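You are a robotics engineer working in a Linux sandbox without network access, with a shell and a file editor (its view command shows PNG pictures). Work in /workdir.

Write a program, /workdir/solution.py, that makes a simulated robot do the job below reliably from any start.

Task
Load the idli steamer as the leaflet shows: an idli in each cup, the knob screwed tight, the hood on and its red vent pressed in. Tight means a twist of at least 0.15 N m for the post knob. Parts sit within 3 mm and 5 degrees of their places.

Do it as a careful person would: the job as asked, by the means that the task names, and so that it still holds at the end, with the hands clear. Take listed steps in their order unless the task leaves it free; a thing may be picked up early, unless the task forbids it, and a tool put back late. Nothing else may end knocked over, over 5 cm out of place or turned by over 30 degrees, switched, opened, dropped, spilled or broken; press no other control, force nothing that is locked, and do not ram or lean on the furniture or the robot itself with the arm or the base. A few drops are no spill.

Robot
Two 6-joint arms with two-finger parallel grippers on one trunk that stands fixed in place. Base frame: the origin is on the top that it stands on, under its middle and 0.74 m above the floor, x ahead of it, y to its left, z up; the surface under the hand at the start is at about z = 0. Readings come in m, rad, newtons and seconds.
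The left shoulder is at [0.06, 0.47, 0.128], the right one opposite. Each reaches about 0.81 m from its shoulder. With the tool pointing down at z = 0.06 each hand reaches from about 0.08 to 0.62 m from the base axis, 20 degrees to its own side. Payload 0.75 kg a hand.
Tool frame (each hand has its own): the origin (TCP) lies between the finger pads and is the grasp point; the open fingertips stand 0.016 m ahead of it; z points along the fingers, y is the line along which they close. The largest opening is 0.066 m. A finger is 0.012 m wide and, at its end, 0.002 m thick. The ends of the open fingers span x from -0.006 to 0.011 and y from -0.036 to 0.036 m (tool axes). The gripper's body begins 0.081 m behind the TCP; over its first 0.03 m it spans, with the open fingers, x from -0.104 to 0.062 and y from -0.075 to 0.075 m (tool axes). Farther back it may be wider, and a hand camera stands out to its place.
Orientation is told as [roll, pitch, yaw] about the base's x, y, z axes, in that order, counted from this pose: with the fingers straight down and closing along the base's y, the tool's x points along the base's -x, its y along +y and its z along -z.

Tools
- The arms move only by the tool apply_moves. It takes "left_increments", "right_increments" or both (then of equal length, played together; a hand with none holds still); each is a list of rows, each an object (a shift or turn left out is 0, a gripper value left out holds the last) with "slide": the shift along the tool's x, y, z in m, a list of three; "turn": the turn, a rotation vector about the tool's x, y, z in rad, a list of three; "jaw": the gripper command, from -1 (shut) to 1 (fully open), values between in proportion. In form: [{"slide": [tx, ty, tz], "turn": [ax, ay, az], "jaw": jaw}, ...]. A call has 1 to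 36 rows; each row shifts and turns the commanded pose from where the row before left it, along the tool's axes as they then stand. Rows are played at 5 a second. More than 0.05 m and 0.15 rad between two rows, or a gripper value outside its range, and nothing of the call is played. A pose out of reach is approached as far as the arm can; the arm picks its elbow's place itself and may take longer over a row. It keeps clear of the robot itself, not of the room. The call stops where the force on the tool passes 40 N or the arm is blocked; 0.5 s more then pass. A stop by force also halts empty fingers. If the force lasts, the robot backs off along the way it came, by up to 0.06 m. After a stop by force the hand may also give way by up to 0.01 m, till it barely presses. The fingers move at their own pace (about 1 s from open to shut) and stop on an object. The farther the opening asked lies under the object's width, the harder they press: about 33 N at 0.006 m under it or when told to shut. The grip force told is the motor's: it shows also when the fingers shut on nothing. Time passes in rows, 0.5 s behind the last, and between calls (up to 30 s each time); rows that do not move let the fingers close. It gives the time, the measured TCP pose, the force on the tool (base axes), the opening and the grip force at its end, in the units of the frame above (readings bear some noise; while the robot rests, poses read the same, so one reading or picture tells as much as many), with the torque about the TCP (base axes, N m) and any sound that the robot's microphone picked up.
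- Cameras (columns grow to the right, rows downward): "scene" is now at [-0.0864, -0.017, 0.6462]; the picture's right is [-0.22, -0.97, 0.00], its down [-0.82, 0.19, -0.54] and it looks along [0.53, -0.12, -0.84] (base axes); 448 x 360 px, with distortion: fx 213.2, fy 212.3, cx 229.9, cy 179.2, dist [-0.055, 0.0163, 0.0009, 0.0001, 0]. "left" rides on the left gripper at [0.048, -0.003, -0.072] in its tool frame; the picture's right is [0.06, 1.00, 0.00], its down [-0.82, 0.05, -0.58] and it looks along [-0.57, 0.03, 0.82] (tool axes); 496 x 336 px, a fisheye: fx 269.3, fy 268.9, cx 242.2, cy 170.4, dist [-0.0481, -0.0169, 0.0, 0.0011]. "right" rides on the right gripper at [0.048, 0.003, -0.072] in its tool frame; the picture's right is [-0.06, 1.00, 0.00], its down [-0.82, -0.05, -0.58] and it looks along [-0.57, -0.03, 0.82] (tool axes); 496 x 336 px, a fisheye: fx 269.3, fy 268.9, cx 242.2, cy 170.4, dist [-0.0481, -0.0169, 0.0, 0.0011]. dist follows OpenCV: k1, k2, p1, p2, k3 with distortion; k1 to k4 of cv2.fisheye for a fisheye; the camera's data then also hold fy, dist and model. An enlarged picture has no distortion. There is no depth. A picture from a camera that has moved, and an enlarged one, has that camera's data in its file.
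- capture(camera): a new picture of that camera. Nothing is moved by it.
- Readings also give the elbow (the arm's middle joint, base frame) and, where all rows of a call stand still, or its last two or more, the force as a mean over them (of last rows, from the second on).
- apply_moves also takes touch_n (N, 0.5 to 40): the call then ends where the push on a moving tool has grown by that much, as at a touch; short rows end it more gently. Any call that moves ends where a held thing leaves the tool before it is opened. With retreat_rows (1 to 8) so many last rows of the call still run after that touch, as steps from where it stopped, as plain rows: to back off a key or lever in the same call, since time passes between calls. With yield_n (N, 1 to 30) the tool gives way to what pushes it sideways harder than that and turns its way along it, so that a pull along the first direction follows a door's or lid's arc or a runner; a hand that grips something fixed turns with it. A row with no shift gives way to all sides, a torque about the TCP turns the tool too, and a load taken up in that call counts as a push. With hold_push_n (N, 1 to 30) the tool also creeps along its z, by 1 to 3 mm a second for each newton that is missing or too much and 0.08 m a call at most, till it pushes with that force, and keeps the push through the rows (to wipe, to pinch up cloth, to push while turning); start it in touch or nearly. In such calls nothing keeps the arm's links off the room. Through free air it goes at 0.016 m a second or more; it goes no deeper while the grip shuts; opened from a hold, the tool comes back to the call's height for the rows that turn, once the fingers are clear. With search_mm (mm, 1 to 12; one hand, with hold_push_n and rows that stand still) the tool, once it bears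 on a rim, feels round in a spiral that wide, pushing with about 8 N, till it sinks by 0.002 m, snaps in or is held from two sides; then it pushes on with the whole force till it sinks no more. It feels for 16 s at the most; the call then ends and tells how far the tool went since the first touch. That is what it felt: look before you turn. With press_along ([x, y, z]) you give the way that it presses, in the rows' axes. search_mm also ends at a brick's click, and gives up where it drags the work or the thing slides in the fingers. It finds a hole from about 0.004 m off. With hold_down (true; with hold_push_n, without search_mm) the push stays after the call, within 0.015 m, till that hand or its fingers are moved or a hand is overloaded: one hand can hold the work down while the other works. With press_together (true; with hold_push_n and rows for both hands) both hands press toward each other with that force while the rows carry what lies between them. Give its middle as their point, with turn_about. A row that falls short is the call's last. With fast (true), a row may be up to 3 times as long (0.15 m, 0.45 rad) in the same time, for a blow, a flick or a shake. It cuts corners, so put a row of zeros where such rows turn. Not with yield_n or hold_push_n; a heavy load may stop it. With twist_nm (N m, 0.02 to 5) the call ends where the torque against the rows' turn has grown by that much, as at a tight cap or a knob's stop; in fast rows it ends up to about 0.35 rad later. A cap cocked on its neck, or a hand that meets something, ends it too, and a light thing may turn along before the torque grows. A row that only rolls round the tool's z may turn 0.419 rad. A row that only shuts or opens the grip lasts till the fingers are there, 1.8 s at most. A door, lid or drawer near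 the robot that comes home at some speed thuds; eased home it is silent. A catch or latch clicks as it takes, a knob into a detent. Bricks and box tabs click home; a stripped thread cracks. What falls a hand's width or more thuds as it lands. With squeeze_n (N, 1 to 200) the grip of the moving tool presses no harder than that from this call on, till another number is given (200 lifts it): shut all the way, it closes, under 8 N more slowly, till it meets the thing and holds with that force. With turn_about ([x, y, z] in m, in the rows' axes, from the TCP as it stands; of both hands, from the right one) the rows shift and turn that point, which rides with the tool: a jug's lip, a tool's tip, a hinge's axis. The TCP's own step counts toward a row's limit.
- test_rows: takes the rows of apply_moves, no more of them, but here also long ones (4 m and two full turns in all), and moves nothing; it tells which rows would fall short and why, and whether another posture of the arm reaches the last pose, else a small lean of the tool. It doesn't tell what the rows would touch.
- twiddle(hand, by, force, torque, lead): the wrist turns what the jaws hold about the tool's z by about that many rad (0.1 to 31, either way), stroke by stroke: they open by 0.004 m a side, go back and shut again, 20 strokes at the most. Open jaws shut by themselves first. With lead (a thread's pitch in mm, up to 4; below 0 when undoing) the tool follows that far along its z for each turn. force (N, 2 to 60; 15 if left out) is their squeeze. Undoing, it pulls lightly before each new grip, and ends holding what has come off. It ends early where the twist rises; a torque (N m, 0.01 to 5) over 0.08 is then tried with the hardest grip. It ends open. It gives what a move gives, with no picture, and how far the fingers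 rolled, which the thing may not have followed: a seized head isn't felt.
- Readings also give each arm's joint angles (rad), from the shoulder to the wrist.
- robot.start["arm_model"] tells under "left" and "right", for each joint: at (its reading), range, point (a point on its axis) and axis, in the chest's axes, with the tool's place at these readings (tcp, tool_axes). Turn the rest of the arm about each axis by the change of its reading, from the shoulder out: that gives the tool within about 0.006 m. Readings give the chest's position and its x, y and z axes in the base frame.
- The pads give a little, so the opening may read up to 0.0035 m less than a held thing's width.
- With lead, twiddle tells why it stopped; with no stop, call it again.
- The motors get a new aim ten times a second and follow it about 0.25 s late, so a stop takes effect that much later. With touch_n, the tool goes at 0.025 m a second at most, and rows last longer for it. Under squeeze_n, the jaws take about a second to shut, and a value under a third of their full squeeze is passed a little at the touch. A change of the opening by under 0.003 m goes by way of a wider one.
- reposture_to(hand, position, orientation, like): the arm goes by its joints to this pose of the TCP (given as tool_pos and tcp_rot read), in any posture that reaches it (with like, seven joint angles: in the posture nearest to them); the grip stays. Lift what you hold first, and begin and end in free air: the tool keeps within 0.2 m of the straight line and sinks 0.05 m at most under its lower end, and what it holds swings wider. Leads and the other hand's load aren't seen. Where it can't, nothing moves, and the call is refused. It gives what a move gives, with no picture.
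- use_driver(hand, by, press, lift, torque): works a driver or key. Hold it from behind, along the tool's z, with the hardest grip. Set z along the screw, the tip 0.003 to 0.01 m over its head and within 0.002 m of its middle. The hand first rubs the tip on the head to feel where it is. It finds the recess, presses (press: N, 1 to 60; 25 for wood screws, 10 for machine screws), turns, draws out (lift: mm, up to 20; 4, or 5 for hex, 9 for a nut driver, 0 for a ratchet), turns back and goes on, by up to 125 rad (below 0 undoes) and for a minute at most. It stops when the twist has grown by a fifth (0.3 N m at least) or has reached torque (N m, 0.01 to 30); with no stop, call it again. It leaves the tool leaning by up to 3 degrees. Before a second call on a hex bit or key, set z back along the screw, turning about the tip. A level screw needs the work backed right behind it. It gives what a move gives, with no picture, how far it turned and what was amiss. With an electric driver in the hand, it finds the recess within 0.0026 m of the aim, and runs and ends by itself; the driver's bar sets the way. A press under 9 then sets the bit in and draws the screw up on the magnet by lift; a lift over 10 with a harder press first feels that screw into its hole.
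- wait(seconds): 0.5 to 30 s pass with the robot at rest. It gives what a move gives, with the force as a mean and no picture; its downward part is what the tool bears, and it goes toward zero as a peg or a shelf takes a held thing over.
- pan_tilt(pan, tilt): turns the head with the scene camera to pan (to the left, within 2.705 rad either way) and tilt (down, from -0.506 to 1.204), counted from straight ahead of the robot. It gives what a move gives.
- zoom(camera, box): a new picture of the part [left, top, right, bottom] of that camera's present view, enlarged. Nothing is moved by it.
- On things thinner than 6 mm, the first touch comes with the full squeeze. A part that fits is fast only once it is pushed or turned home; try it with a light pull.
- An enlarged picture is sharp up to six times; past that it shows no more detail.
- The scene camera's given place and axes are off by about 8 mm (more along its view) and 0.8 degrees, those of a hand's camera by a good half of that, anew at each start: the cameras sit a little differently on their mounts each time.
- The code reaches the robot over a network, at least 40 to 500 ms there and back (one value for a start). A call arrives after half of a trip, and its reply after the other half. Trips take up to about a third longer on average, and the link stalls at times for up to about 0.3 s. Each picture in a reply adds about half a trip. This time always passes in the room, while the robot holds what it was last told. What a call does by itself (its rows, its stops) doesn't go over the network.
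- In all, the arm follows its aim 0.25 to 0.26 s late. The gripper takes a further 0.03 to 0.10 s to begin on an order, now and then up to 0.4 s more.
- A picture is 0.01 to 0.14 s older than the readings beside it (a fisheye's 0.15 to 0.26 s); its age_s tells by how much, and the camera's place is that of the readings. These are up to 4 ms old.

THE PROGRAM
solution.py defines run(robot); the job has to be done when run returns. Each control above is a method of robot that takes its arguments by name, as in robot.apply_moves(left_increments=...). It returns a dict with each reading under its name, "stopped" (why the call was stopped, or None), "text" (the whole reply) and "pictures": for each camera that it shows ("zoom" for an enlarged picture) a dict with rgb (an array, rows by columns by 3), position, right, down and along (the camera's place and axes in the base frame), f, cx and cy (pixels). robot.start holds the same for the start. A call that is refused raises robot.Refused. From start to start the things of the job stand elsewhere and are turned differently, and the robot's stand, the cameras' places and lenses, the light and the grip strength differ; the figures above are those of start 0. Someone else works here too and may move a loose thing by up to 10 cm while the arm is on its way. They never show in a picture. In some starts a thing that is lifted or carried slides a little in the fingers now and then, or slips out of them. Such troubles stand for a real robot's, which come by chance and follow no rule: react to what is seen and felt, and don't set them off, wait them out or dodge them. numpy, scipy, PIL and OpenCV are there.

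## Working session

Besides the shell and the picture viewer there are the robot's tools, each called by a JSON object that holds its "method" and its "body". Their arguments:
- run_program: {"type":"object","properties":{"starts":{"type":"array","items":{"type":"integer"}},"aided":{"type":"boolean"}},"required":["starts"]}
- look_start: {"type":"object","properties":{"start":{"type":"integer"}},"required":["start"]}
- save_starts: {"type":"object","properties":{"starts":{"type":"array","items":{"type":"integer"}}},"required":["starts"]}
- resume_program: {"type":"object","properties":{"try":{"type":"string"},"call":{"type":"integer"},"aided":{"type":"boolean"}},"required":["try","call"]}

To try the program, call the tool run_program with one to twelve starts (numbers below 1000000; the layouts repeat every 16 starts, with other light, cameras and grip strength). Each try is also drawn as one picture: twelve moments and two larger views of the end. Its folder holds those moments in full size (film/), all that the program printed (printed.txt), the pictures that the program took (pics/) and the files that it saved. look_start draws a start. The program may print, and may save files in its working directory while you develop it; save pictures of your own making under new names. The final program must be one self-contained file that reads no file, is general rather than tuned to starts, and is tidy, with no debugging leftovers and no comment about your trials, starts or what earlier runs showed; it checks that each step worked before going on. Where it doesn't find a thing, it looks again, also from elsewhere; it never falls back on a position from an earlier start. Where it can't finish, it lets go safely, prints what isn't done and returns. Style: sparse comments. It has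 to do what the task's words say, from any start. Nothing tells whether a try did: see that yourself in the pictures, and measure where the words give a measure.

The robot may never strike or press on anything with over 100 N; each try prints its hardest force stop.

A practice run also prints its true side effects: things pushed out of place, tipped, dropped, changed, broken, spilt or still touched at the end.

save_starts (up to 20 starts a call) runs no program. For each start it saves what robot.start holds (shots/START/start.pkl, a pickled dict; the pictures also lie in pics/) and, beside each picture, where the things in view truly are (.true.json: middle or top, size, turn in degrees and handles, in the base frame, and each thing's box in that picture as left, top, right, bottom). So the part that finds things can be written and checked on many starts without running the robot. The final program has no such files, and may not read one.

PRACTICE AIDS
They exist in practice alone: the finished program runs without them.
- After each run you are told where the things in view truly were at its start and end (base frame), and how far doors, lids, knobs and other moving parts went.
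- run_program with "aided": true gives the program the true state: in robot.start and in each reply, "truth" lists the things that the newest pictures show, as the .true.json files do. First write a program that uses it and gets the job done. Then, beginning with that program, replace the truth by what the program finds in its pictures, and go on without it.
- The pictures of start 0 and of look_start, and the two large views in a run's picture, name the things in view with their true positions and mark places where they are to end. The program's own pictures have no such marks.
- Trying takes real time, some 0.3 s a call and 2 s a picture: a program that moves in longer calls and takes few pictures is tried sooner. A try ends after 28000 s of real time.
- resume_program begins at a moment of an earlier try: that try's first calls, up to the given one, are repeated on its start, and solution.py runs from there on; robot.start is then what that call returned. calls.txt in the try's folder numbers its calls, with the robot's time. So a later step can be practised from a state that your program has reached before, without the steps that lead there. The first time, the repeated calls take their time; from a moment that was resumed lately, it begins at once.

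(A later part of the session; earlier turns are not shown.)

{"method": "run_program", "body": {"starts": [306,307,308,309,310,311,312,313,314,315,316,317], "aided": false}}

```text
start 306: the program ran to its end; ended at 977 s after 593 calls; force stops 0; side effects: none; picture: runs/060_start306/film.png
truly, at the start (base frame, m): steamer dish middle [0.322, -0.121, 0.079], turned -91.0 degrees; idli mould middle [0.229, 0.06, 0.021], turned -90.0 degrees; idli middle [0.185, -0.292, 0.015], turned 106.0 degrees; idli middle [0.467, -0.184, 0.011], turned -126.0 degrees; idli middle [0.301, -0.485, 0.016], turned 91.0 degrees; idli mould middle [0.25, 0.217, 0.021], turned -55.0 degrees; idli middle [0.284, -0.303, 0.015], turned -89.0 degrees; idli middle [0.029, -0.265, 0.011], turned -153.0 degrees; idli middle [0.349, -0.277, 0.015], turned -177.0 degrees; idli mould middle [0.415, 0.227, 0.021], turned -110.0 degrees; idli middle [0.443, -0.446, 0.013], turned -73.0 degrees; idli middle [0.321, -0.383, 0.015], turned 66.0 degrees; idli middle [0.459, -0.361, 0.011], turned -77.0 degrees; steamer hood middle [0.46, 0.05, 0.088], turned -90.0 degrees; post knob middle [0.086, -0.162, 0.011], turned -101.0 degrees; steam vent middle [0.455, -0.098, 0.012], turned -118.0 degrees
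truly, at the end (base frame, m): steamer dish middle [0.315, -0.128, 0.079], turned -89.0 degrees; idli mould middle [0.309, -0.128, 0.041], turned -90.0 degrees; idli middle [0.336, -0.166, 0.076], turned 47.0 degrees; idli middle [0.271, -0.128, 0.118], turned 124.0 degrees; idli mould middle [0.309, -0.128, 0.083], turned -90.0 degrees; idli middle [0.272, -0.128, 0.076], turned -88.0 degrees; idli middle [0.338, -0.091, 0.118], turned 5.0 degrees; idli mould middle [0.318, -0.122, 0.125], turned 150.0 degrees; idli middle [0.271, -0.129, 0.034], turned -4.0 degrees; idli middle [0.337, -0.165, 0.118], turned 133.0 degrees; idli middle [0.338, -0.165, 0.034], turned -20.0 degrees; steamer hood middle [0.314, -0.128, 0.11], turned -91.0 degrees; post knob middle [0.315, -0.128, 0.157], turned -147.0 degrees; steam vent middle [0.314, -0.128, 0.2], turned 165.0 degrees; filter lid middle [0.255, 0.395, 0.014], turned -90.0 degrees; steel platter middle [0.286, -0.381, 0.006], turned -89.0 degrees

start 307: the program ran to its end; ended at 1174 s after 602 calls; force stops 0; side effects: none; picture: runs/060_start307/film.png
truly, at the start (base frame, m): steamer dish middle [0.345, -0.12, 0.079], turned -91.0 degrees; idli mould middle [0.242, 0.058, 0.021], turned -89.0 degrees; idli middle [0.206, -0.35, 0.015], turned -96.0 degrees; idli middle [0.366, -0.449, 0.015], turned 34.0 degrees; idli middle [0.055, -0.177, 0.011], turned 95.0 degrees; idli mould middle [0.25, 0.217, 0.021], turned -55.0 degrees; idli middle [0.086, -0.298, 0.011], turned 143.0 degrees; idli middle [0.29, -0.365, 0.015], turned -90.0 degrees; idli middle [0.227, -0.446, 0.015], turned 25.0 degrees; idli mould middle [0.418, 0.264, 0.021], turned -97.0 degrees; idli middle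 [-0.009, -0.317, 0.011], turned 121.0 degrees; idli middle [0.368, -0.365, 0.015], turned -90.0 degrees; idli middle [0.466, -0.334, 0.011], turned 35.0 degrees; steamer hood middle [0.46, 0.05, 0.088], turned -90.0 degrees; post knob middle [0.484, -0.147, 0.011], turned -91.0 degrees; steam vent middle [0.092, -0.028, 0.012], turned -61.0 degrees
truly, at the end (base frame, m): steamer dish middle [0.286, -0.109, 0.079], turned -92.0 degrees; idli mould middle [0.28, -0.108, 0.041], turned -92.0 degrees; idli middle [0.306, -0.147, 0.034], turned -147.0 degrees; idli middle [0.243, -0.107, 0.076], turned 29.0 degrees; idli mould middle [0.28, -0.109, 0.083], turned -93.0 degrees; idli middle [0.304, -0.146, 0.118], turned 44.0 degrees; idli middle [0.242, -0.106, 0.034], turned 14.0 degrees; idli middle [0.31, -0.072, 0.118], turned -91.0 degrees; idli mould middle [0.289, -0.104, 0.125], turned 147.0 degrees; idli middle [0.243, -0.105, 0.118], turned 6.0 degrees; idli middle [0.305, -0.148, 0.076], turned -26.0 degrees; steamer hood middle [0.286, -0.11, 0.11], turned -86.0 degrees; post knob middle [0.286, -0.109, 0.157], turned -90.0 degrees; steam vent middle [0.286, -0.11, 0.2], turned 141.0 degrees; filter lid middle [0.255, 0.395, 0.014], turned -90.0 degrees; steel platter middle [0.29, -0.365, 0.006], turned -90.0 degrees
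calibrate: something was moved while the cameras were checked

start 308: the program ran to its end; ended at 1300 s after 625 calls; force stops 0; side effects: none; picture: runs/060_start308/film.png
truly, at the start (base frame, m): steamer dish middle [0.375, -0.11, 0.079], turned -90.0 degrees; idli mould middle [0.279, 0.06, 0.021], turned -90.0 degrees; idli middle [0.058, -0.322, 0.011], turned -55.0 degrees; idli middle [0.258, -0.412, 0.015], turned -57.0 degrees; idli middle [0.153, -0.352, 0.011], turned -173.0 degrees; idli mould middle [0.3, 0.217, 0.021], turned -55.0 degrees; idli middle [0.51, -0.208, 0.011], turned -8.0 degrees; idli middle [0.287, -0.277, 0.015], turned 163.0 degrees; idli middle [0.394, -0.276, 0.015], turned 161.0 degrees; idli mould middle [0.465, 0.227, 0.021], turned -110.0 degrees; idli middle [0.519, -0.429, 0.011], turned 66.0 degrees; idli middle [0.52, -0.297, 0.011], turned 71.0 degrees; idli middle [0.419, -0.461, 0.015], turned 2.0 degrees; steamer hood middle [0.51, 0.05, 0.088], turned -90.0 degrees; post knob middle [0.144, -0.24, 0.011], turned 142.0 degrees; steam vent middle [0.529, -0.145, 0.012], turned -178.0 degrees
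truly, at the end (base frame, m): steamer dish middle [0.37, -0.113, 0.079], turned -92.0 degrees; idli mould middle [0.365, -0.113, 0.041], turned -94.0 degrees; idli middle [0.39, -0.15, 0.118], turned -52.0 degrees; idli middle [0.329, -0.109, 0.118], turned -80.0 degrees; idli middle [0.395, -0.076, 0.118], turned 22.0 degrees; idli mould middle [0.365, -0.113, 0.083], turned -93.0 degrees; idli middle [0.327, -0.109, 0.034], turned 22.0 degrees; idli middle [0.391, -0.15, 0.076], turned -154.0 degrees; idli mould middle [0.374, -0.107, 0.125], turned 147.0 degrees; idli middle [0.391, -0.15, 0.034], turned 122.0 degrees; idli middle [0.328, -0.11, 0.076], turned 36.0 degrees; steamer hood middle [0.371, -0.113, 0.11], turned -107.0 degrees; post knob middle [0.37, -0.113, 0.157], turned 103.0 degrees; steam vent middle [0.371, -0.113, 0.2], turned -101.0 degrees; filter lid middle [0.305, 0.395, 0.014], turned -90.0 degrees; steel platter middle [0.34, -0.365, 0.006], turned -90.0 degrees
fill cup: the idli has slid too far in the fingers

start 309: the program ran to its end; ended at 998 s after 560 calls; force stops 0; side effects: none; picture: runs/060_start309/film.png
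truly, at the start (base frame, m): steamer dish middle [0.375, -0.16, 0.079], turned -90.0 degrees; idli mould middle [0.279, 0.01, 0.021], turned -90.0 degrees; idli middle [0.245, -0.327, 0.015], turned -89.0 degrees; idli middle [0.219, -0.496, 0.016], turned -56.0 degrees; idli middle [0.099, -0.174, 0.011], turned -145.0 degrees; idli mould middle [0.3, 0.167, 0.021], turned -55.0 degrees; idli middle [0.398, -0.335, 0.015], turned -149.0 degrees; idli middle [0.167, -0.294, 0.013], turned -114.0 degrees; idli middle [0.316, -0.453, 0.015], turned -84.0 degrees; idli mould middle [0.467, 0.193, 0.021], turned -97.0 degrees; idli middle [0.509, -0.406, 0.011], turned 97.0 degrees; idli middle [0.408, -0.472, 0.015], turned -101.0 degrees; idli middle [0.511, -0.536, 0.011], turned -57.0 degrees; steamer hood middle [0.51, 0.0, 0.088], turned -90.0 degrees; post knob middle [0.23, -0.152, 0.011], turned -37.0 degrees; steam vent middle [0.522, -0.194, 0.012], turned -12.0 degrees
truly, at the end (base frame, m): steamer dish middle [0.368, -0.163, 0.079], turned -92.0 degrees; idli mould middle [0.362, -0.163, 0.041], turned -92.0 degrees; idli middle [0.387, -0.202, 0.034], turned -136.0 degrees; idli middle [0.392, -0.126, 0.118], turned -157.0 degrees; idli middle [0.391, -0.125, 0.076], turned -138.0 degrees; idli mould middle [0.362, -0.163, 0.083], turned -93.0 degrees; idli middle [0.324, -0.161, 0.076], turned -131.0 degrees; idli middle [0.326, -0.161, 0.118], turned 173.0 degrees; idli middle [0.388, -0.2, 0.118], turned -103.0 degrees; idli mould middle [0.371, -0.158, 0.125], turned 147.0 degrees; idli middle [0.39, -0.126, 0.034], turned -81.0 degrees; idli middle [0.388, -0.201, 0.076], turned -30.0 degrees; idli middle [0.325, -0.16, 0.034], turned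 -2.0 degrees; steamer hood middle [0.367, -0.163, 0.11], turned -95.0 degrees; post knob middle [0.368, -0.163, 0.157], turned -145.0 degrees; steam vent middle [0.367, -0.163, 0.2], turned 14.0 degrees

start 310: the program ran to its end; ended at 1053 s after 555 calls; force stops 0; side effects: none; picture: runs/060_start310/film.png
truly, at the start (base frame, m): steamer dish middle [0.325, -0.11, 0.079], turned -90.0 degrees; idli mould middle [0.229, 0.06, 0.021], turned -90.0 degrees; idli middle [0.308, -0.277, 0.015], turned 50.0 degrees; idli middle [0.084, -0.164, 0.011], turned 148.0 degrees; idli middle [0.014, -0.262, 0.011], turned -161.0 degrees; idli mould middle [0.25, 0.217, 0.021], turned -55.0 degrees; idli middle [0.459, -0.258, 0.011], turned 5.0 degrees; idli middle [0.29, -0.365, 0.015], turned -90.0 degrees; idli middle [0.393, -0.442, 0.015], turned -118.0 degrees; idli mould middle [0.42, 0.244, 0.021], turned -102.0 degrees; idli middle [0.445, -0.35, 0.013], turned -29.0 degrees; idli middle [0.135, -0.305, 0.013], turned 71.0 degrees; idli middle [0.472, -0.108, 0.011], turned 14.0 degrees; steamer hood middle [0.46, 0.05, 0.088], turned -90.0 degrees; post knob middle [0.076, -0.071, 0.011], turned -108.0 degrees; steam vent middle [0.155, -0.077, 0.012], turned -151.0 degrees
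truly, at the end (base frame, m): steamer dish middle [0.32, -0.118, 0.079], turned -92.0 degrees; idli mould middle [0.314, -0.118, 0.041], turned -93.0 degrees; idli middle [0.34, -0.156, 0.076], turned 93.0 degrees; idli middle [0.277, -0.116, 0.076], turned 92.0 degrees; idli middle [0.278, -0.115, 0.118], turned -141.0 degrees; idli mould middle [0.314, -0.118, 0.083], turned -93.0 degrees; idli middle [0.34, -0.156, 0.034], turned 40.0 degrees; idli middle [0.34, -0.156, 0.118], turned -28.0 degrees; idli mould middle [0.324, -0.113, 0.125], turned 147.0 degrees; idli middle [0.277, -0.115, 0.034], turned -7.0 degrees; idli middle [0.344, -0.081, 0.118], turned -102.0 degrees; steamer hood middle [0.32, -0.118, 0.11], turned -89.0 degrees; post knob middle [0.32, -0.118, 0.157], turned -67.0 degrees; steam vent middle [0.32, -0.118, 0.2], turned -151.0 degrees; filter lid middle [0.255, 0.395, 0.014], turned -90.0 degrees; steel platter middle [0.29, -0.365, 0.006], turned -90.0 degrees

start 311: the program ran to its end; ended at 1373 s after 653 calls; force stops 0; side effects: none; picture: runs/060_start311/film.png
truly, at the start (base frame, m): steamer dish middle [0.325, -0.11, 0.079], turned -90.0 degrees; idli mould middle [0.229, 0.06, 0.021], turned -90.0 degrees; idli middle [0.325, -0.452, 0.015], turned 159.0 degrees; idli middle [0.182, -0.068, 0.011], turned -178.0 degrees; idli middle [0.012, -0.227, 0.011], turned -124.0 degrees; idli mould middle [0.25, 0.217, 0.021], turned -55.0 degrees; idli middle [0.467, -0.32, 0.011], turned -25.0 degrees; idli middle [0.29, -0.365, 0.015], turned -90.0 degrees; idli middle [0.194, -0.426, 0.015], turned 74.0 degrees; idli mould middle [0.415, 0.227, 0.021], turned -110.0 degrees; idli middle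 [0.101, -0.181, 0.011], turned 64.0 degrees; idli middle [0.446, -0.416, 0.013], turned -23.0 degrees; idli middle [0.298, -0.283, 0.015], turned -170.0 degrees; steamer hood middle [0.46, 0.05, 0.088], turned -90.0 degrees; post knob middle [0.083, -0.078, 0.011], turned -36.0 degrees; steam vent middle [0.336, 0.06, 0.012], turned 33.0 degrees
truly, at the end (base frame, m): steamer dish middle [0.321, -0.115, 0.079], turned -92.0 degrees; idli mould middle [0.315, -0.115, 0.041], turned -92.0 degrees; idli middle [0.279, -0.114, 0.076], turned -172.0 degrees; idli middle [0.343, -0.078, 0.034], turned -60.0 degrees; idli middle [0.278, -0.111, 0.118], turned 160.0 degrees; idli mould middle [0.315, -0.115, 0.083], turned -92.0 degrees; idli middle [0.278, -0.113, 0.034], turned 11.0 degrees; idli middle [0.341, -0.152, 0.118], turned -23.0 degrees; idli middle [0.345, -0.077, 0.118], turned -48.0 degrees; idli mould middle [0.324, -0.11, 0.125], turned 147.0 degrees; idli middle [0.344, -0.079, 0.076], turned 81.0 degrees; idli middle [0.343, -0.153, 0.034], turned 48.0 degrees; idli middle [0.341, -0.153, 0.076], turned -117.0 degrees; steamer hood middle [0.321, -0.116, 0.11], turned -85.0 degrees; post knob middle [0.321, -0.115, 0.157], turned -86.0 degrees; steam vent middle [0.321, -0.116, 0.2], turned 92.0 degrees
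fill cup: the idli has slid too far in the fingers
put aside: the idli has slid too far in the fingers
fill cup: the right arm was stopped: stopped in row 8 (right hand): the held thing left the tool; the commanded pose is now the measured one
put aside: the idli is not in the fingers

start 312: the program ran to its end; ended at 1063 s after 570 calls; force stops 0; side effects: none; picture: runs/060_start312/film.png
truly, at the start (base frame, m): steamer dish middle [0.375, -0.16, 0.079], turned -90.0 degrees; idli mould middle [0.279, 0.01, 0.021], turned -90.0 degrees; idli middle [0.262, -0.337, 0.015], turned -90.0 degrees; idli middle [0.24, -0.471, 0.015], turned -99.0 degrees; idli middle [0.516, -0.367, 0.011], turned 180.0 degrees; idli mould middle [0.232, 0.167, 0.021], turned -35.0 degrees; idli middle [0.336, -0.511, 0.015], turned 167.0 degrees; idli middle [0.51, -0.514, 0.011], turned 81.0 degrees; idli middle [0.421, -0.338, 0.015], turned -178.0 degrees; idli mould middle [0.465, 0.223, 0.021], turned -91.0 degrees; idli middle [0.514, -0.171, 0.011], turned -82.0 degrees; idli middle [0.155, -0.238, 0.011], turned 98.0 degrees; idli middle [0.516, -0.267, 0.011], turned 28.0 degrees; steamer hood middle [0.51, 0.0, 0.088], turned -90.0 degrees; post knob middle [0.225, -0.126, 0.011], turned 1.0 degrees; steam vent middle [0.158, -0.378, 0.012], turned -115.0 degrees
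truly, at the end (base frame, m): steamer dish middle [0.369, -0.166, 0.079], turned -92.0 degrees; idli mould middle [0.364, -0.166, 0.041], turned -92.0 degrees; idli middle [0.326, -0.163, 0.118], turned -104.0 degrees; idli middle [0.393, -0.129, 0.118], turned 151.0 degrees; idli middle [0.39, -0.204, 0.076], turned -132.0 degrees; idli mould middle [0.363, -0.166, 0.083], turned -93.0 degrees; idli middle [0.389, -0.203, 0.118], turned -105.0 degrees; idli middle [0.326, -0.164, 0.034], turned 124.0 degrees; idli middle [0.327, -0.164, 0.076], turned -163.0 degrees; idli mould middle [0.373, -0.161, 0.125], turned 147.0 degrees; idli middle [0.39, -0.204, 0.034], turned 66.0 degrees; steamer hood middle [0.369, -0.167, 0.11], turned -91.0 degrees; post knob middle [0.369, -0.166, 0.157], turned -7.0 degrees; steam vent middle [0.369, -0.167, 0.2], turned 37.0 degrees; steel platter middle [0.34, -0.415, 0.006], turned -90.0 degrees; filter lid middle [0.305, 0.345, 0.014], turned -90.0 degrees

start 313: the program ran to its end; ended at 1120 s after 611 calls; force stops 0; side effects: none; picture: runs/060_start313/film.png
truly, at the start (base frame, m): steamer dish middle [0.325, -0.11, 0.079], turned -90.0 degrees; idli mould middle [0.229, 0.06, 0.021], turned -90.0 degrees; idli middle [0.394, -0.265, 0.016], turned -46.0 degrees; idli middle [0.29, -0.25, 0.015], turned -24.0 degrees; idli middle [0.199, -0.436, 0.015], turned 62.0 degrees; idli mould middle [0.25, 0.217, 0.021], turned -55.0 degrees; idli middle [0.092, -0.306, 0.011], turned 13.0 degrees; idli middle [0.289, -0.348, 0.015], turned -91.0 degrees; idli middle [0.107, -0.152, 0.011], turned 106.0 degrees; idli mould middle [0.415, 0.227, 0.021], turned -110.0 degrees; idli middle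 [0.317, -0.416, 0.015], turned -85.0 degrees; idli middle [0.367, -0.349, 0.015], turned -91.0 degrees; idli middle [0.472, -0.43, 0.011], turned 48.0 degrees; steamer hood middle [0.46, 0.05, 0.088], turned -90.0 degrees; post knob middle [0.076, 0.025, 0.011], turned -163.0 degrees; steam vent middle [0.465, -0.225, 0.012], turned -29.0 degrees
truly, at the end (base frame, m): steamer dish middle [0.319, -0.118, 0.079], turned -94.0 degrees; idli mould middle [0.313, -0.117, 0.041], turned -95.0 degrees; idli middle [0.344, -0.082, 0.034], turned 110.0 degrees; idli middle [0.337, -0.157, 0.034], turned -83.0 degrees; idli middle [0.277, -0.113, 0.118], turned 168.0 degrees; idli mould middle [0.321, -0.123, 0.083], turned 25.0 degrees; idli middle [0.344, -0.081, 0.118], turned -178.0 degrees; idli middle [0.343, -0.082, 0.076], turned -35.0 degrees; idli middle [0.276, -0.114, 0.076], turned 64.0 degrees; idli mould middle [0.322, -0.113, 0.125], turned 145.0 degrees; idli middle [0.337, -0.157, 0.118], turned -8.0 degrees; idli middle [0.336, -0.156, 0.076], turned -37.0 degrees; idli middle [0.276, -0.113, 0.034], turned 74.0 degrees; steamer hood middle [0.318, -0.119, 0.11], turned -88.0 degrees; post knob middle [0.319, -0.118, 0.157], turned -125.0 degrees; steam vent middle [0.318, -0.119, 0.2], turned -13.0 degrees

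start 314: the program ran to its end; ended at 969 s after 545 calls; force stops 0; side effects: none; picture: runs/060_start314/film.png
truly, at the start (base frame, m): steamer dish middle [0.375, -0.16, 0.079], turned -90.0 degrees; idli mould middle [0.193, -0.029, 0.021], turned -85.0 degrees; idli middle [0.246, -0.363, 0.015], turned -89.0 degrees; idli middle [0.248, -0.441, 0.015], turned -89.0 degrees; idli middle [0.24, -0.529, 0.015], turned -4.0 degrees; idli mould middle [0.254, 0.178, 0.021], turned -78.0 degrees; idli middle [0.515, -0.293, 0.011], turned -67.0 degrees; idli middle [0.326, -0.44, 0.015], turned -89.0 degrees; idli middle [0.508, -0.389, 0.011], turned 111.0 degrees; idli mould middle [0.439, 0.167, 0.021], turned -95.0 degrees; idli middle [0.155, -0.18, 0.011], turned -164.0 degrees; idli middle [0.335, -0.523, 0.015], turned -148.0 degrees; idli middle [0.511, -0.514, 0.011], turned -47.0 degrees; steamer hood middle [0.51, 0.0, 0.088], turned -90.0 degrees; post knob middle [0.52, -0.157, 0.011], turned -175.0 degrees; steam vent middle [0.019, -0.296, 0.012], turned 154.0 degrees
truly, at the end (base frame, m): steamer dish middle [0.367, -0.162, 0.079], turned -90.0 degrees; idli mould middle [0.361, -0.162, 0.041], turned -90.0 degrees; idli middle [0.324, -0.161, 0.118], turned -122.0 degrees; idli middle [0.388, -0.2, 0.034], turned -106.0 degrees; idli middle [0.39, -0.124, 0.118], turned -105.0 degrees; idli mould middle [0.361, -0.162, 0.083], turned -90.0 degrees; idli middle [0.389, -0.124, 0.034], turned 112.0 degrees; idli middle [0.389, -0.126, 0.076], turned -7.0 degrees; idli middle [0.389, -0.199, 0.076], turned 159.0 degrees; idli mould middle [0.371, -0.156, 0.125], turned 149.0 degrees; idli middle [0.325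, -0.162, 0.076], turned 159.0 degrees; idli middle [0.389, -0.198, 0.118], turned -151.0 degrees; idli middle [0.325, -0.161, 0.034], turned 1.0 degrees; steamer hood middle [0.367, -0.162, 0.11], turned -94.0 degrees; post knob middle [0.367, -0.162, 0.157], turned -16.0 degrees; steam vent middle [0.367, -0.162, 0.2], turned -140.0 degrees

start 315: the program ran to its end; ended at 1021 s after 589 calls; force stops 0; side effects: none; picture: runs/060_start315/film.png
truly, at the start (base frame, m): steamer dish middle [0.325, -0.11, 0.079], turned -90.0 degrees; idli mould middle [0.229, 0.06, 0.021], turned -90.0 degrees; idli middle [0.186, -0.261, 0.016], turned 13.0 degrees; idli middle [0.084, -0.07, 0.011], turned -174.0 degrees; idli middle [0.005, -0.291, 0.011], turned -5.0 degrees; idli mould middle [0.25, 0.217, 0.021], turned -55.0 degrees; idli middle [0.456, -0.487, 0.011], turned 38.0 degrees; idli middle [0.208, -0.341, 0.015], turned 95.0 degrees; idli middle [0.1, -0.324, 0.011], turned -4.0 degrees; idli mould middle [0.423, 0.237, 0.021], turned -82.0 degrees; idli middle [0.286, -0.363, 0.015], turned 116.0 degrees; idli middle [0.469, -0.261, 0.011], turned -154.0 degrees; idli middle [0.271, -0.45, 0.015], turned -3.0 degrees; steamer hood middle [0.46, 0.05, 0.088], turned -90.0 degrees; post knob middle [0.164, -0.048, 0.011], turned 5.0 degrees; steam vent middle [0.093, -0.233, 0.012], turned 23.0 degrees
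truly, at the end (base frame, m): steamer dish middle [0.32, -0.114, 0.079], turned -92.0 degrees; idli mould middle [0.314, -0.114, 0.041], turned -92.0 degrees; idli middle [0.34, -0.152, 0.076], turned -52.0 degrees; idli middle [0.276, -0.112, 0.034], turned 142.0 degrees; idli middle [0.345, -0.077, 0.118], turned 136.0 degrees; idli mould middle [0.314, -0.114, 0.083], turned -92.0 degrees; idli middle [0.34, -0.152, 0.034], turned 124.0 degrees; idli middle [0.278, -0.112, 0.118], turned 43.0 degrees; idli middle [0.276, -0.113, 0.076], turned 44.0 degrees; idli mould middle [0.314, -0.113, 0.125], turned -92.0 degrees; idli middle [0.342, -0.076, 0.076], turned -176.0 degrees; idli middle [0.343, -0.078, 0.034], turned 80.0 degrees; idli middle [0.34, -0.151, 0.118], turned -27.0 degrees; steamer hood middle [0.319, -0.114, 0.11], turned -90.0 degrees; post knob middle [0.32, -0.114, 0.157], turned -36.0 degrees; steam vent middle [0.319, -0.114, 0.2], turned 117.0 degrees

start 316: the program ran to its end; ended at 1007 s after 547 calls; force stops 0; side effects: none; picture: runs/060_start316/film.png
truly, at the start (base frame, m): steamer dish middle [0.311, -0.123, 0.079], turned -90.0 degrees; idli mould middle [0.209, 0.056, 0.021], turned -92.0 degrees; idli middle [0.033, -0.13, 0.011], turned -167.0 degrees; idli middle [0.206, -0.379, 0.015], turned -92.0 degrees; idli middle [0.243, -0.458, 0.015], turned -92.0 degrees; idli mould middle [0.25, 0.217, 0.021], turned -55.0 degrees; idli middle [0.149, -0.078, 0.011], turned 120.0 degrees; idli middle [0.215, -0.282, 0.015], turned 107.0 degrees; idli middle [0.437, -0.45, 0.013], turned 128.0 degrees; idli mould middle [0.415, 0.227, 0.021], turned -110.0 degrees; idli middle [0.305, -0.278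, 0.016], turned -75.0 degrees; idli middle [0.454, -0.2, 0.011], turned 153.0 degrees; idli middle [0.333, -0.455, 0.015], turned -55.0 degrees; steamer hood middle [0.46, 0.05, 0.088], turned -90.0 degrees; post knob middle [0.084, -0.23, 0.011], turned 159.0 degrees; steam vent middle [0.083, -0.314, 0.012], turned 2.0 degrees
truly, at the end (base frame, m): steamer dish middle [0.305, -0.128, 0.079], turned -90.0 degrees; idli mould middle [0.3, -0.127, 0.041], turned -91.0 degrees; idli middle [0.326, -0.165, 0.076], turned 165.0 degrees; idli middle [0.262, -0.126, 0.118], turned -135.0 degrees; idli middle [0.328, -0.091, 0.118], turned 158.0 degrees; idli mould middle [0.299, -0.127, 0.083], turned -91.0 degrees; idli middle [0.327, -0.166, 0.034], turned 103.0 degrees; idli middle [0.263, -0.126, 0.034], turned -169.0 degrees; idli mould middle [0.308, -0.123, 0.125], turned 148.0 degrees; idli middle [0.263, -0.126, 0.076], turned -83.0 degrees; idli middle [0.325, -0.166, 0.118], turned 24.0 degrees; steamer hood middle [0.305, -0.128, 0.11], turned -91.0 degrees; post knob middle [0.305, -0.128, 0.157], turned 118.0 degrees; steam vent middle [0.305, -0.128, 0.2], turned 105.0 degrees; filter lid middle [0.255, 0.395, 0.014], turned -90.0 degrees; steel platter middle [0.284, -0.381, 0.006], turned -92.0 degrees

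start 317: the program ran to its end; ended at 1029 s after 592 calls; force stops 0; side effects: none; picture: runs/060_start317/film.png
truly, at the start (base frame, m): steamer dish middle [0.375, -0.16, 0.079], turned -90.0 degrees; idli mould middle [0.279, 0.01, 0.021], turned -90.0 degrees; idli middle [0.176, -0.308, 0.013], turned -175.0 degrees; idli middle [0.308, -0.326, 0.016], turned 54.0 degrees; idli middle [0.512, -0.536, 0.011], turned -76.0 degrees; idli mould middle [0.3, 0.167, 0.021], turned -55.0 degrees; idli middle [0.515, -0.339, 0.011], turned 50.0 degrees; idli middle [0.266, -0.445, 0.015], turned -8.0 degrees; idli middle [0.338, -0.508, 0.015], turned -88.0 degrees; idli mould middle [0.469, 0.195, 0.021], turned -101.0 degrees; idli middle [0.508, -0.188, 0.011], turned 85.0 degrees; idli middle [0.504, -0.43, 0.011], turned 133.0 degrees; idli middle [0.389, -0.431, 0.015], turned -17.0 degrees; steamer hood middle [0.51, 0.0, 0.088], turned -90.0 degrees; post knob middle [0.149, -0.137, 0.011], turned 160.0 degrees; steam vent middle [0.16, 0.051, 0.012], turned -144.0 degrees
truly, at the end (base frame, m): steamer dish middle [0.37, -0.178, 0.079], turned -100.0 degrees; idli mould middle [0.364, -0.177, 0.041], turned -101.0 degrees; idli middle [0.326, -0.169, 0.118], turned 107.0 degrees; idli middle [0.327, -0.169, 0.076], turned 40.0 degrees; idli middle [0.328, -0.168, 0.034], turned -44.0 degrees; idli mould middle [0.364, -0.177, 0.083], turned -101.0 degrees; idli middle [0.385, -0.218, 0.034], turned 88.0 degrees; idli middle [0.397, -0.145, 0.118], turned -131.0 degrees; idli middle [0.384, -0.219, 0.118], turned -12.0 degrees; idli mould middle [0.373, -0.173, 0.125], turned 139.0 degrees; idli middle [0.399, -0.147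, 0.034], turned -57.0 degrees; idli middle [0.399, -0.145, 0.076], turned -151.0 degrees; idli middle [0.384, -0.219, 0.076], turned 38.0 degrees; steamer hood middle [0.37, -0.177, 0.11], turned -93.0 degrees; post knob middle [0.37, -0.178, 0.157], turned 85.0 degrees; steam vent middle [0.37, -0.177, 0.2], turned -178.0 degrees
stack mould: the mould is not in the fingers
```

```bash
cd /workdir && cmp solution.py tmp/final_v13.py && echo same; cat dev/judge.py; ls runs/060_start317 runs/060_start317/film; for s in 306 307 308 309 310 311 312 313 314 315 316 317; do echo "== $s"; cat runs/060_start$s/printed.txt; done; head -5 runs/060_start317/calls.txt | cut -c1-200
```

```text
same
import re,sys,numpy as np
def judge(text):
    for block in re.split(r'\n(?=start \d+:)',text):
        m=re.search(r'truly, at the end[^:]*: (.*)',block)
        if not m: continue
        it=[(n.strip(),np.array(eval(p)),float(y)) for n,p,y in re.findall(r'([a-z ]+) middle (\[[^]]*\]), turned ([-0-9.]+)',m.group(1))]
        d,dy=[(p,y) for n,p,y in it if n=='steamer dish'][0]
        cups=np.array([d[:2]+.0433*np.array([np.cos(a),np.sin(a)]) for a in np.radians(dy+270+120*np.arange(3))])
        idl=sorted((round(p[2],3),round(1000*np.linalg.norm(cups-p[:2],axis=1).min(),1)) for n,p,y in it if n=='idli')
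        mo=sorted((p[2],(y-dy+60)%120-60) for n,p,y in it if n=='idli mould')
        rest=[(n.split()[-1],p[2],round(1000*np.linalg.norm(p[:2]-d[:2]),1)) for n,p,y in it if n in('steamer hood','post knob','steam vent')]
        print(block[:10],'moulds',[(float(a),float(b)) for a,b in mo],'\n   idlis',' '.join('%d:%.1f'%(z*1000,e) for z,e in idl),'\n  ',[(a,float(b),float(c)) for a,b,c in rest])
judge(sys.stdin.read())
runs/060_start317:
calls.txt
film
film.png
pics
printed.txt
solution.py

runs/060_start317/film:
00_0s.png
01_35s.png
02_85s.png
03_110s.png
04_164s.png
05_234s.png
06_334s.png
07_467s.png
08_648s.png
09_760s.png
10_890s.png
11_1029s.png
== 306
== 307
calibrate: something was moved while the cameras were checked
== 308
fill cup: the idli has slid too far in the fingers
== 309
== 310
== 311
fill cup: the idli has slid too far in the fingers
put aside: the idli has slid too far in the fingers
fill cup: the right arm was stopped: stopped in row 8 (right hand): the held thing left the tool; the commanded pose is now the measured one
put aside: the idli is not in the fingers
== 312
== 313
== 314
== 315
== 316
== 317
stack mould: the mould is not in the fingers
1 1.7 s apply_moves
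2 5.7 s apply_moves
3 8.4 s apply_moves
4 9.6 s pan_tilt
5 9.7 s capture
```

View /workdir/runs/060_start317/film.png

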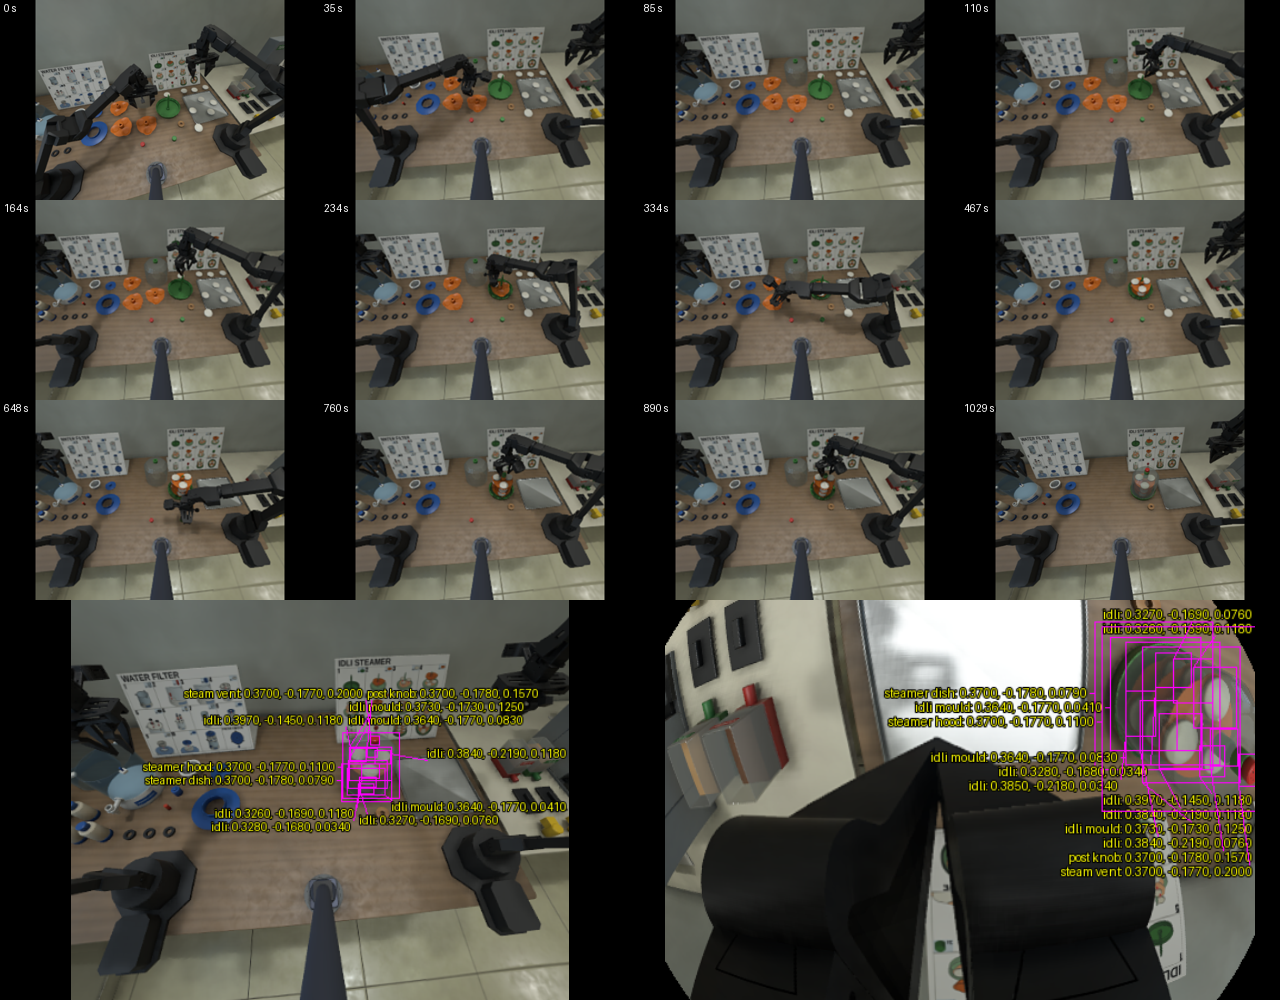

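```bash
cd /workdir && cat > tmp/r060.txt <<'E'
start 306: x
truly, at the end (base frame, m): steamer dish middle [0.315, -0.128, 0.079], turned -89.0 degrees; idli mould middle [0.309, -0.128, 0.041], turned -90.0 degrees; idli middle [0.336, -0.166, 0.076], turned 47.0 degrees; idli middle [0.271, -0.128, 0.118], turned 124.0 degrees; idli mould middle [0.309, -0.128, 0.083], turned -90.0 degrees; idli middle [0.272, -0.128, 0.076], turned -88.0 degrees; idli middle [0.338, -0.091, 0.118], turned 5.0 degrees; idli mould middle [0.318, -0.122, 0.125], turned 150.0 degrees; idli middle [0.271, -0.129, 0.034], turned -4.0 degrees; idli middle [0.337, -0.165, 0.118], turned 133.0 degrees; idli middle [0.338, -0.165, 0.034], turned -20.0 degrees; steamer hood middle [0.314, -0.128, 0.11], turned -91.0 degrees; post knob middle [0.315, -0.128, 0.157], turned -147.0 degrees; steam vent middle [0.314, -0.128, 0.2], turned 165.0 degrees
start 307: x
truly, at the end (base frame, m): steamer dish middle [0.286, -0.109, 0.079], turned -92.0 degrees; idli mould middle [0.28, -0.108, 0.041], turned -92.0 degrees; idli middle [0.306, -0.147, 0.034], turned -147.0 degrees; idli middle [0.243, -0.107, 0.076], turned 29.0 degrees; idli mould middle [0.28, -0.109, 0.083], turned -93.0 degrees; idli middle [0.304, -0.146, 0.118], turned 44.0 degrees; idli middle [0.242, -0.106, 0.034], turned 14.0 degrees; idli middle [0.31, -0.072, 0.118], turned -91.0 degrees; idli mould middle [0.289, -0.104, 0.125], turned 147.0 degrees; idli middle [0.243, -0.105, 0.118], turned 6.0 degrees; idli middle [0.305, -0.148, 0.076], turned -26.0 degrees; steamer hood middle [0.286, -0.11, 0.11], turned -86.0 degrees; post knob middle [0.286, -0.109, 0.157], turned -90.0 degrees; steam vent middle [0.286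, -0.11, 0.2], turned 141.0 degrees
start 308: x
truly, at the end (base frame, m): steamer dish middle [0.37, -0.113, 0.079], turned -92.0 degrees; idli mould middle [0.365, -0.113, 0.041], turned -94.0 degrees; idli middle [0.39, -0.15, 0.118], turned -52.0 degrees; idli middle [0.329, -0.109, 0.118], turned -80.0 degrees; idli middle [0.395, -0.076, 0.118], turned 22.0 degrees; idli mould middle [0.365, -0.113, 0.083], turned -93.0 degrees; idli middle [0.327, -0.109, 0.034], turned 22.0 degrees; idli middle [0.391, -0.15, 0.076], turned -154.0 degrees; idli mould middle [0.374, -0.107, 0.125], turned 147.0 degrees; idli middle [0.391, -0.15, 0.034], turned 122.0 degrees; idli middle [0.328, -0.11, 0.076], turned 36.0 degrees; steamer hood middle [0.371, -0.113, 0.11], turned -107.0 degrees; post knob middle [0.37, -0.113, 0.157], turned 103.0 degrees; steam vent middle [0.371, -0.113, 0.2], turned -101.0 degrees
start 309: x
truly, at the end (base frame, m): steamer dish middle [0.368, -0.163, 0.079], turned -92.0 degrees; idli mould middle [0.362, -0.163, 0.041], turned -92.0 degrees; idli middle [0.387, -0.202, 0.034], turned -136.0 degrees; idli middle [0.392, -0.126, 0.118], turned -157.0 degrees; idli middle [0.391, -0.125, 0.076], turned -138.0 degrees; idli mould middle [0.362, -0.163, 0.083], turned -93.0 degrees; idli middle [0.324, -0.161, 0.076], turned -131.0 degrees; idli middle [0.326, -0.161, 0.118], turned 173.0 degrees; idli middle [0.388, -0.2, 0.118], turned -103.0 degrees; idli mould middle [0.371, -0.158, 0.125], turned 147.0 degrees; idli middle [0.39, -0.126, 0.034], turned -81.0 degrees; idli middle [0.388, -0.201, 0.076], turned -30.0 degrees; idli middle [0.325, -0.16, 0.034], turned -2.0 degrees; steamer hood middle [0.367, -0.163, 0.11],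 turned -95.0 degrees; post knob middle [0.368, -0.163, 0.157], turned -145.0 degrees; steam vent middle [0.367, -0.163, 0.2], turned 14.0 degrees
start 310: x
truly, at the end (base frame, m): steamer dish middle [0.32, -0.118, 0.079], turned -92.0 degrees; idli mould middle [0.314, -0.118, 0.041], turned -93.0 degrees; idli middle [0.34, -0.156, 0.076], turned 93.0 degrees; idli middle [0.277, -0.116, 0.076], turned 92.0 degrees; idli middle [0.278, -0.115, 0.118], turned -141.0 degrees; idli mould middle [0.314, -0.118, 0.083], turned -93.0 degrees; idli middle [0.34, -0.156, 0.034], turned 40.0 degrees; idli middle [0.34, -0.156, 0.118], turned -28.0 degrees; idli mould middle [0.324, -0.113, 0.125], turned 147.0 degrees; idli middle [0.277, -0.115, 0.034], turned -7.0 degrees; idli middle [0.344, -0.081, 0.118], turned -102.0 degrees; steamer hood middle [0.32, -0.118, 0.11], turned -89.0 degrees; post knob middle [0.32, -0.118, 0.157], turned -67.0 degrees; steam vent middle [0.32, -0.118, 0.2], turned -151.0 degrees
start 311: x
truly, at the end (base frame, m): steamer dish middle [0.321, -0.115, 0.079], turned -92.0 degrees; idli mould middle [0.315, -0.115, 0.041], turned -92.0 degrees; idli middle [0.279, -0.114, 0.076], turned -172.0 degrees; idli middle [0.343, -0.078, 0.034], turned -60.0 degrees; idli middle [0.278, -0.111, 0.118], turned 160.0 degrees; idli mould middle [0.315, -0.115, 0.083], turned -92.0 degrees; idli middle [0.278, -0.113, 0.034], turned 11.0 degrees; idli middle [0.341, -0.152, 0.118], turned -23.0 degrees; idli middle [0.345, -0.077, 0.118], turned -48.0 degrees; idli mould middle [0.324, -0.11, 0.125], turned 147.0 degrees; idli middle [0.344, -0.079, 0.076], turned 81.0 degrees; idli middle [0.343, -0.153, 0.034], turned 48.0 degrees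; idli middle [0.341, -0.153, 0.076], turned -117.0 degrees; steamer hood middle [0.321, -0.116, 0.11], turned -85.0 degrees; post knob middle [0.321, -0.115, 0.157], turned -86.0 degrees; steam vent middle [0.321, -0.116, 0.2], turned 92.0 degrees
start 312: x
truly, at the end (base frame, m): steamer dish middle [0.369, -0.166, 0.079], turned -92.0 degrees; idli mould middle [0.364, -0.166, 0.041], turned -92.0 degrees; idli middle [0.326, -0.163, 0.118], turned -104.0 degrees; idli middle [0.393, -0.129, 0.118], turned 151.0 degrees; idli middle [0.39, -0.204, 0.076], turned -132.0 degrees; idli mould middle [0.363, -0.166, 0.083], turned -93.0 degrees; idli middle [0.389, -0.203, 0.118], turned -105.0 degrees; idli middle [0.326, -0.164, 0.034], turned 124.0 degrees; idli middle [0.327, -0.164, 0.076], turned -163.0 degrees; idli mould middle [0.373, -0.161, 0.125], turned 147.0 degrees; idli middle [0.39, -0.204, 0.034], turned 66.0 degrees; steamer hood middle [0.369, -0.167, 0.11], turned -91.0 degrees; post knob middle [0.369, -0.166, 0.157], turned -7.0 degrees; steam vent middle [0.369, -0.167, 0.2], turned 37.0 degrees
start 313: x
truly, at the end (base frame, m): steamer dish middle [0.319, -0.118, 0.079], turned -94.0 degrees; idli mould middle [0.313, -0.117, 0.041], turned -95.0 degrees; idli middle [0.344, -0.082, 0.034], turned 110.0 degrees; idli middle [0.337, -0.157, 0.034], turned -83.0 degrees; idli middle [0.277, -0.113, 0.118], turned 168.0 degrees; idli mould middle [0.321, -0.123, 0.083], turned 25.0 degrees; idli middle [0.344, -0.081, 0.118], turned -178.0 degrees; idli middle [0.343, -0.082, 0.076], turned -35.0 degrees; idli middle [0.276, -0.114, 0.076], turned 64.0 degrees; idli mould middle [0.322, -0.113, 0.125], turned 145.0 degrees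; idli middle [0.337, -0.157, 0.118], turned -8.0 degrees; idli middle [0.336, -0.156, 0.076], turned -37.0 degrees; idli middle [0.276, -0.113, 0.034], turned 74.0 degrees; steamer hood middle [0.318, -0.119, 0.11], turned -88.0 degrees; post knob middle [0.319, -0.118, 0.157], turned -125.0 degrees; steam vent middle [0.318, -0.119, 0.2], turned -13.0 degrees
start 314: x
truly, at the end (base frame, m): steamer dish middle [0.367, -0.162, 0.079], turned -90.0 degrees; idli mould middle [0.361, -0.162, 0.041], turned -90.0 degrees; idli middle [0.324, -0.161, 0.118], turned -122.0 degrees; idli middle [0.388, -0.2, 0.034], turned -106.0 degrees; idli middle [0.39, -0.124, 0.118], turned -105.0 degrees; idli mould middle [0.361, -0.162, 0.083], turned -90.0 degrees; idli middle [0.389, -0.124, 0.034], turned 112.0 degrees; idli middle [0.389, -0.126, 0.076], turned -7.0 degrees; idli middle [0.389, -0.199, 0.076], turned 159.0 degrees; idli mould middle [0.371, -0.156, 0.125], turned 149.0 degrees; idli middle [0.325, -0.162, 0.076], turned 159.0 degrees; idli middle [0.389, -0.198, 0.118], turned -151.0 degrees; idli middle [0.325, -0.161, 0.034], turned 1.0 degrees; steamer hood middle [0.367, -0.162, 0.11], turned -94.0 degrees; post knob middle [0.367, -0.162, 0.157], turned -16.0 degrees; steam vent middle [0.367, -0.162, 0.2], turned -140.0 degrees
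start 315: x
truly, at the end (base frame, m): steamer dish middle [0.32, -0.114, 0.079], turned -92.0 degrees; idli mould middle [0.314, -0.114, 0.041], turned -92.0 degrees; idli middle [0.34, -0.152, 0.076], turned -52.0 degrees; idli middle [0.276, -0.112, 0.034], turned 142.0 degrees; idli middle [0.345, -0.077, 0.118], turned 136.0 degrees; idli mould middle [0.314, -0.114, 0.083], turned -92.0 degrees; idli middle [0.34, -0.152, 0.034], turned 124.0 degrees; idli middle [0.278, -0.112, 0.118], turned 43.0 degrees; idli middle [0.276, -0.113, 0.076], turned 44.0 degrees; idli mould middle [0.314, -0.113, 0.125], turned -92.0 degrees; idli middle [0.342, -0.076, 0.076], turned -176.0 degrees; idli middle [0.343, -0.078, 0.034], turned 80.0 degrees; idli middle [0.34, -0.151, 0.118], turned -27.0 degrees; steamer hood middle [0.319, -0.114, 0.11], turned -90.0 degrees; post knob middle [0.32, -0.114, 0.157], turned -36.0 degrees; steam vent middle [0.319, -0.114, 0.2], turned 117.0 degrees
start 316: x
truly, at the end (base frame, m): steamer dish middle [0.305, -0.128, 0.079], turned -90.0 degrees; idli mould middle [0.3, -0.127, 0.041], turned -91.0 degrees; idli middle [0.326, -0.165, 0.076], turned 165.0 degrees; idli middle [0.262, -0.126, 0.118], turned -135.0 degrees; idli middle [0.328, -0.091, 0.118], turned 158.0 degrees; idli mould middle [0.299, -0.127, 0.083], turned -91.0 degrees; idli middle [0.327, -0.166, 0.034], turned 103.0 degrees; idli middle [0.263, -0.126, 0.034], turned -169.0 degrees; idli mould middle [0.308, -0.123, 0.125], turned 148.0 degrees; idli middle [0.263, -0.126, 0.076], turned -83.0 degrees; idli middle [0.325, -0.166, 0.118], turned 24.0 degrees; steamer hood middle [0.305, -0.128, 0.11], turned -91.0 degrees; post knob middle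 [0.305, -0.128, 0.157], turned 118.0 degrees; steam vent middle [0.305, -0.128, 0.2], turned 105.0 degrees
start 317: x
truly, at the end (base frame, m): steamer dish middle [0.37, -0.178, 0.079], turned -100.0 degrees; idli mould middle [0.364, -0.177, 0.041], turned -101.0 degrees; idli middle [0.326, -0.169, 0.118], turned 107.0 degrees; idli middle [0.327, -0.169, 0.076], turned 40.0 degrees; idli middle [0.328, -0.168, 0.034], turned -44.0 degrees; idli mould middle [0.364, -0.177, 0.083], turned -101.0 degrees; idli middle [0.385, -0.218, 0.034], turned 88.0 degrees; idli middle [0.397, -0.145, 0.118], turned -131.0 degrees; idli middle [0.384, -0.219, 0.118], turned -12.0 degrees; idli mould middle [0.373, -0.173, 0.125], turned 139.0 degrees; idli middle [0.399, -0.147, 0.034], turned -57.0 degrees; idli middle [0.399, -0.145, 0.076], turned -151.0 degrees; idli middle [0.384, -0.219, 0.076], turned 38.0 degrees; steamer hood middle [0.37, -0.177, 0.11], turned -93.0 degrees; post knob middle [0.37, -0.178, 0.157], turned 85.0 degrees; steam vent middle [0.37, -0.177, 0.2], turned -178.0 degrees
E
python3 dev/judge.py < tmp/r060.txt; sed -n '38,85p' runs/060_start317/calls.txt | tr '\n' ';' | cut -c1-1500; echo; ls runs/060_start317/pics | grep -v json | sed -n '20,50p' | tr '\n' ' '
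```

```text
start 306: moulds [(0.041, -1.0), (0.083, -1.0), (0.125, -1.0)] 
   idlis 34:0.7 34:0.7 76:0.8 76:1.6 118:0.3 118:1.0 118:2.2 
   [('hood', 0.11, 1.0), ('knob', 0.157, 0.0), ('vent', 0.2, 1.0)]
start 307: moulds [(0.041, 0.0), (0.083, -1.0), (0.125, -1.0)] 
   idlis 34:0.4 34:1.7 76:0.6 76:1.5 118:1.1 118:2.5 118:2.6 
   [('hood', 0.11, 1.0), ('knob', 0.157, 0.0), ('vent', 0.2, 1.0)]
start 308: moulds [(0.041, -2.0), (0.083, -1.0), (0.125, -1.0)] 
   idlis 34:1.4 34:2.5 76:1.4 76:2.0 118:1.3 118:2.1 118:3.4 
   [('hood', 0.11, 1.0), ('knob', 0.157, 0.0), ('vent', 0.2, 1.0)]
start 309: moulds [(0.041, 0.0), (0.083, -1.0), (0.125, -1.0)] 
   idlis 34:1.0 34:1.5 34:1.5 76:0.4 76:0.9 76:1.3 118:1.1 118:1.3 118:1.4 
   [('hood', 0.11, 1.0), ('knob', 0.157, 0.0), ('vent', 0.2, 1.0)]
start 310: moulds [(0.041, -1.0), (0.083, -1.0), (0.125, -1.0)] 
   idlis 34:0.4 34:1.5 76:0.4 76:0.6 118:0.4 118:1.1 118:2.0 
   [('hood', 0.11, 0.0), ('knob', 0.157, 0.0), ('vent', 0.2, 0.0)]
start 311: moulds [(0.041, 0.0), (0.083, 0.0), (0.125, -1.0)] 
   idlis 34:0.6 34:1.0 34:1.7 76:0.4 76:0.7 76:1.4 118:1.3 118:1.7 118:2.5 
   [('hood', 0.11, 1.0), ('knob', 0.157, 0.0), ('vent', 0.2, 1.0)]
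start 312: moulds [(0.041, 0.0), (0.083, -1.0), (0.125, -1.0)] 
   idlis 34:0.6 34:0.7 76:0.7 76:1.4 118:1.1 118:1.3 118:1.5 
   [('hood', 0.11, 1.0), ('knob', 0.157, 0.0), ('vent', 0.2, 1.0)]
start 313: moulds [(0.041, -1.0), (0.083, -1.0), (0.125, -1.0)] 
   idlis 34:0.8 34:1.0 34:2.0 76:0.2 76:1.0 76:2.2 118:1.0 118:1.4 118:2.3 
   [('hood', 0.11, 1.4), ('knob', 0.157, 0.0), ('vent', 0.2, 1.4)]
start 314: moulds [(0.041, 0.0), (0.083, 0.0), (0.125, -1.0)] 
   idlis 34:0.6 34:0.8 34:1.6 76:0.6 76:1.3 76:1.5 118:1.0 118:1.4 118:1.5 
   [('hood', 0.11, 0.0), ('knob', 0.157, 0.0), ('vent', 0.2, 0.0)]
start 315: moulds [(0.041, 0.0), (0.083, 0.0), (0.125, 0.0)] 
   idlis 34:0.4 34:0.7 34:0.9 76:0.4 76:0.9 76:1.6 118:1.3 118:1.4 118:2.1 
   [('hood', 0.11, 1.0), ('knob', 0.157, 0.0), ('vent', 0.2, 1.0)]
start 316: moulds [(0.041, -1.0), (0.083, -1.0), (0.125, -2.0)] 
   idlis 34:0.6 34:2.4 76:0.8 76:2.4 118:1.4 118:1.7 118:2.0 
   [('hood', 0.11, 0.0), ('knob', 0.157, 0.0), ('vent', 0.2, 0.0)]
start 317: moulds [(0.041, -1.0), (0.083, -1.0), (0.125, -1.0)] 
   idlis 34:0.7 34:2.5 34:2.6 76:0.9 76:1.2 76:1.5 118:0.8 118:0.9 118:2.0 
   [('hood', 0.11, 1.0), ('knob', 0.157, 0.0), ('vent', 0.2, 1.0)]
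38 77.7 s capture;39 85.1 s apply_moves;40 85.2 s zoom;41 85.4 s zoom;42 85.6 s zoom;43 85.8 s zoom;44 86.0 s zoom;45 86.2 s zoom;46 91.5 s apply_moves;47 91.6 s zoom;48 93.3 s apply_moves;49 93.5 s zoom;50 98.7 s apply_moves;51 98.8 s zoom;52 104.4 s apply_moves;53 104.5 s zoom;54 109.9 s apply_moves;55 110.0 s zoom;56 115.6 s apply_moves;57 115.7 s zoom;58 119.9 s apply_moves;59 120.1 s zoom;60 121.7 s apply_moves;61 124.5 s apply_moves;62 125.7 s apply_moves;63 127.4 s apply_moves;64 128.5 s apply_moves;65 130.3 s apply_moves;66 135.7 s apply_moves;67 135.9 s zoom;68 136.1 s zoom;69 136.2 s zoom;70 136.4 s zoom;71 136.6 s zoom;72 136.8 s zoom;73 142.1 s apply_moves;74 142.2 s zoom;75 143.8 s apply_moves;76 143.9 s zoom;77 148.7 s apply_moves;78 148.9 s zoom;79 154.0 s apply_moves;80 154.1 s zoom;81 159.2 s apply_moves;82 159.3 s zoom;83 164.5 s apply_moves;84 164.6 s zoom;85 168.6 s apply_moves;

040_right.png 043_right.png 045_right.png 048_right.png 051_zoom.png 052_zoom.png 053_zoom.png 054_zoom.png 055_zoom.png 056_zoom.png 059_zoom.png 061_zoom.png 064_zoom.png 067_zoom.png 070_zoom.png 072_zoom.png 075_zoom.png 085_zoom.png 086_zoom.png 087_zoom.png 088_zoom.png 089_zoom.png 090_zoom.png 092_zoom.png 095_zoom.png 097_zoom.png 100_zoom.png 102_zoom.png 105_zoom.png 107_zoom.png 114_right.png 
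```

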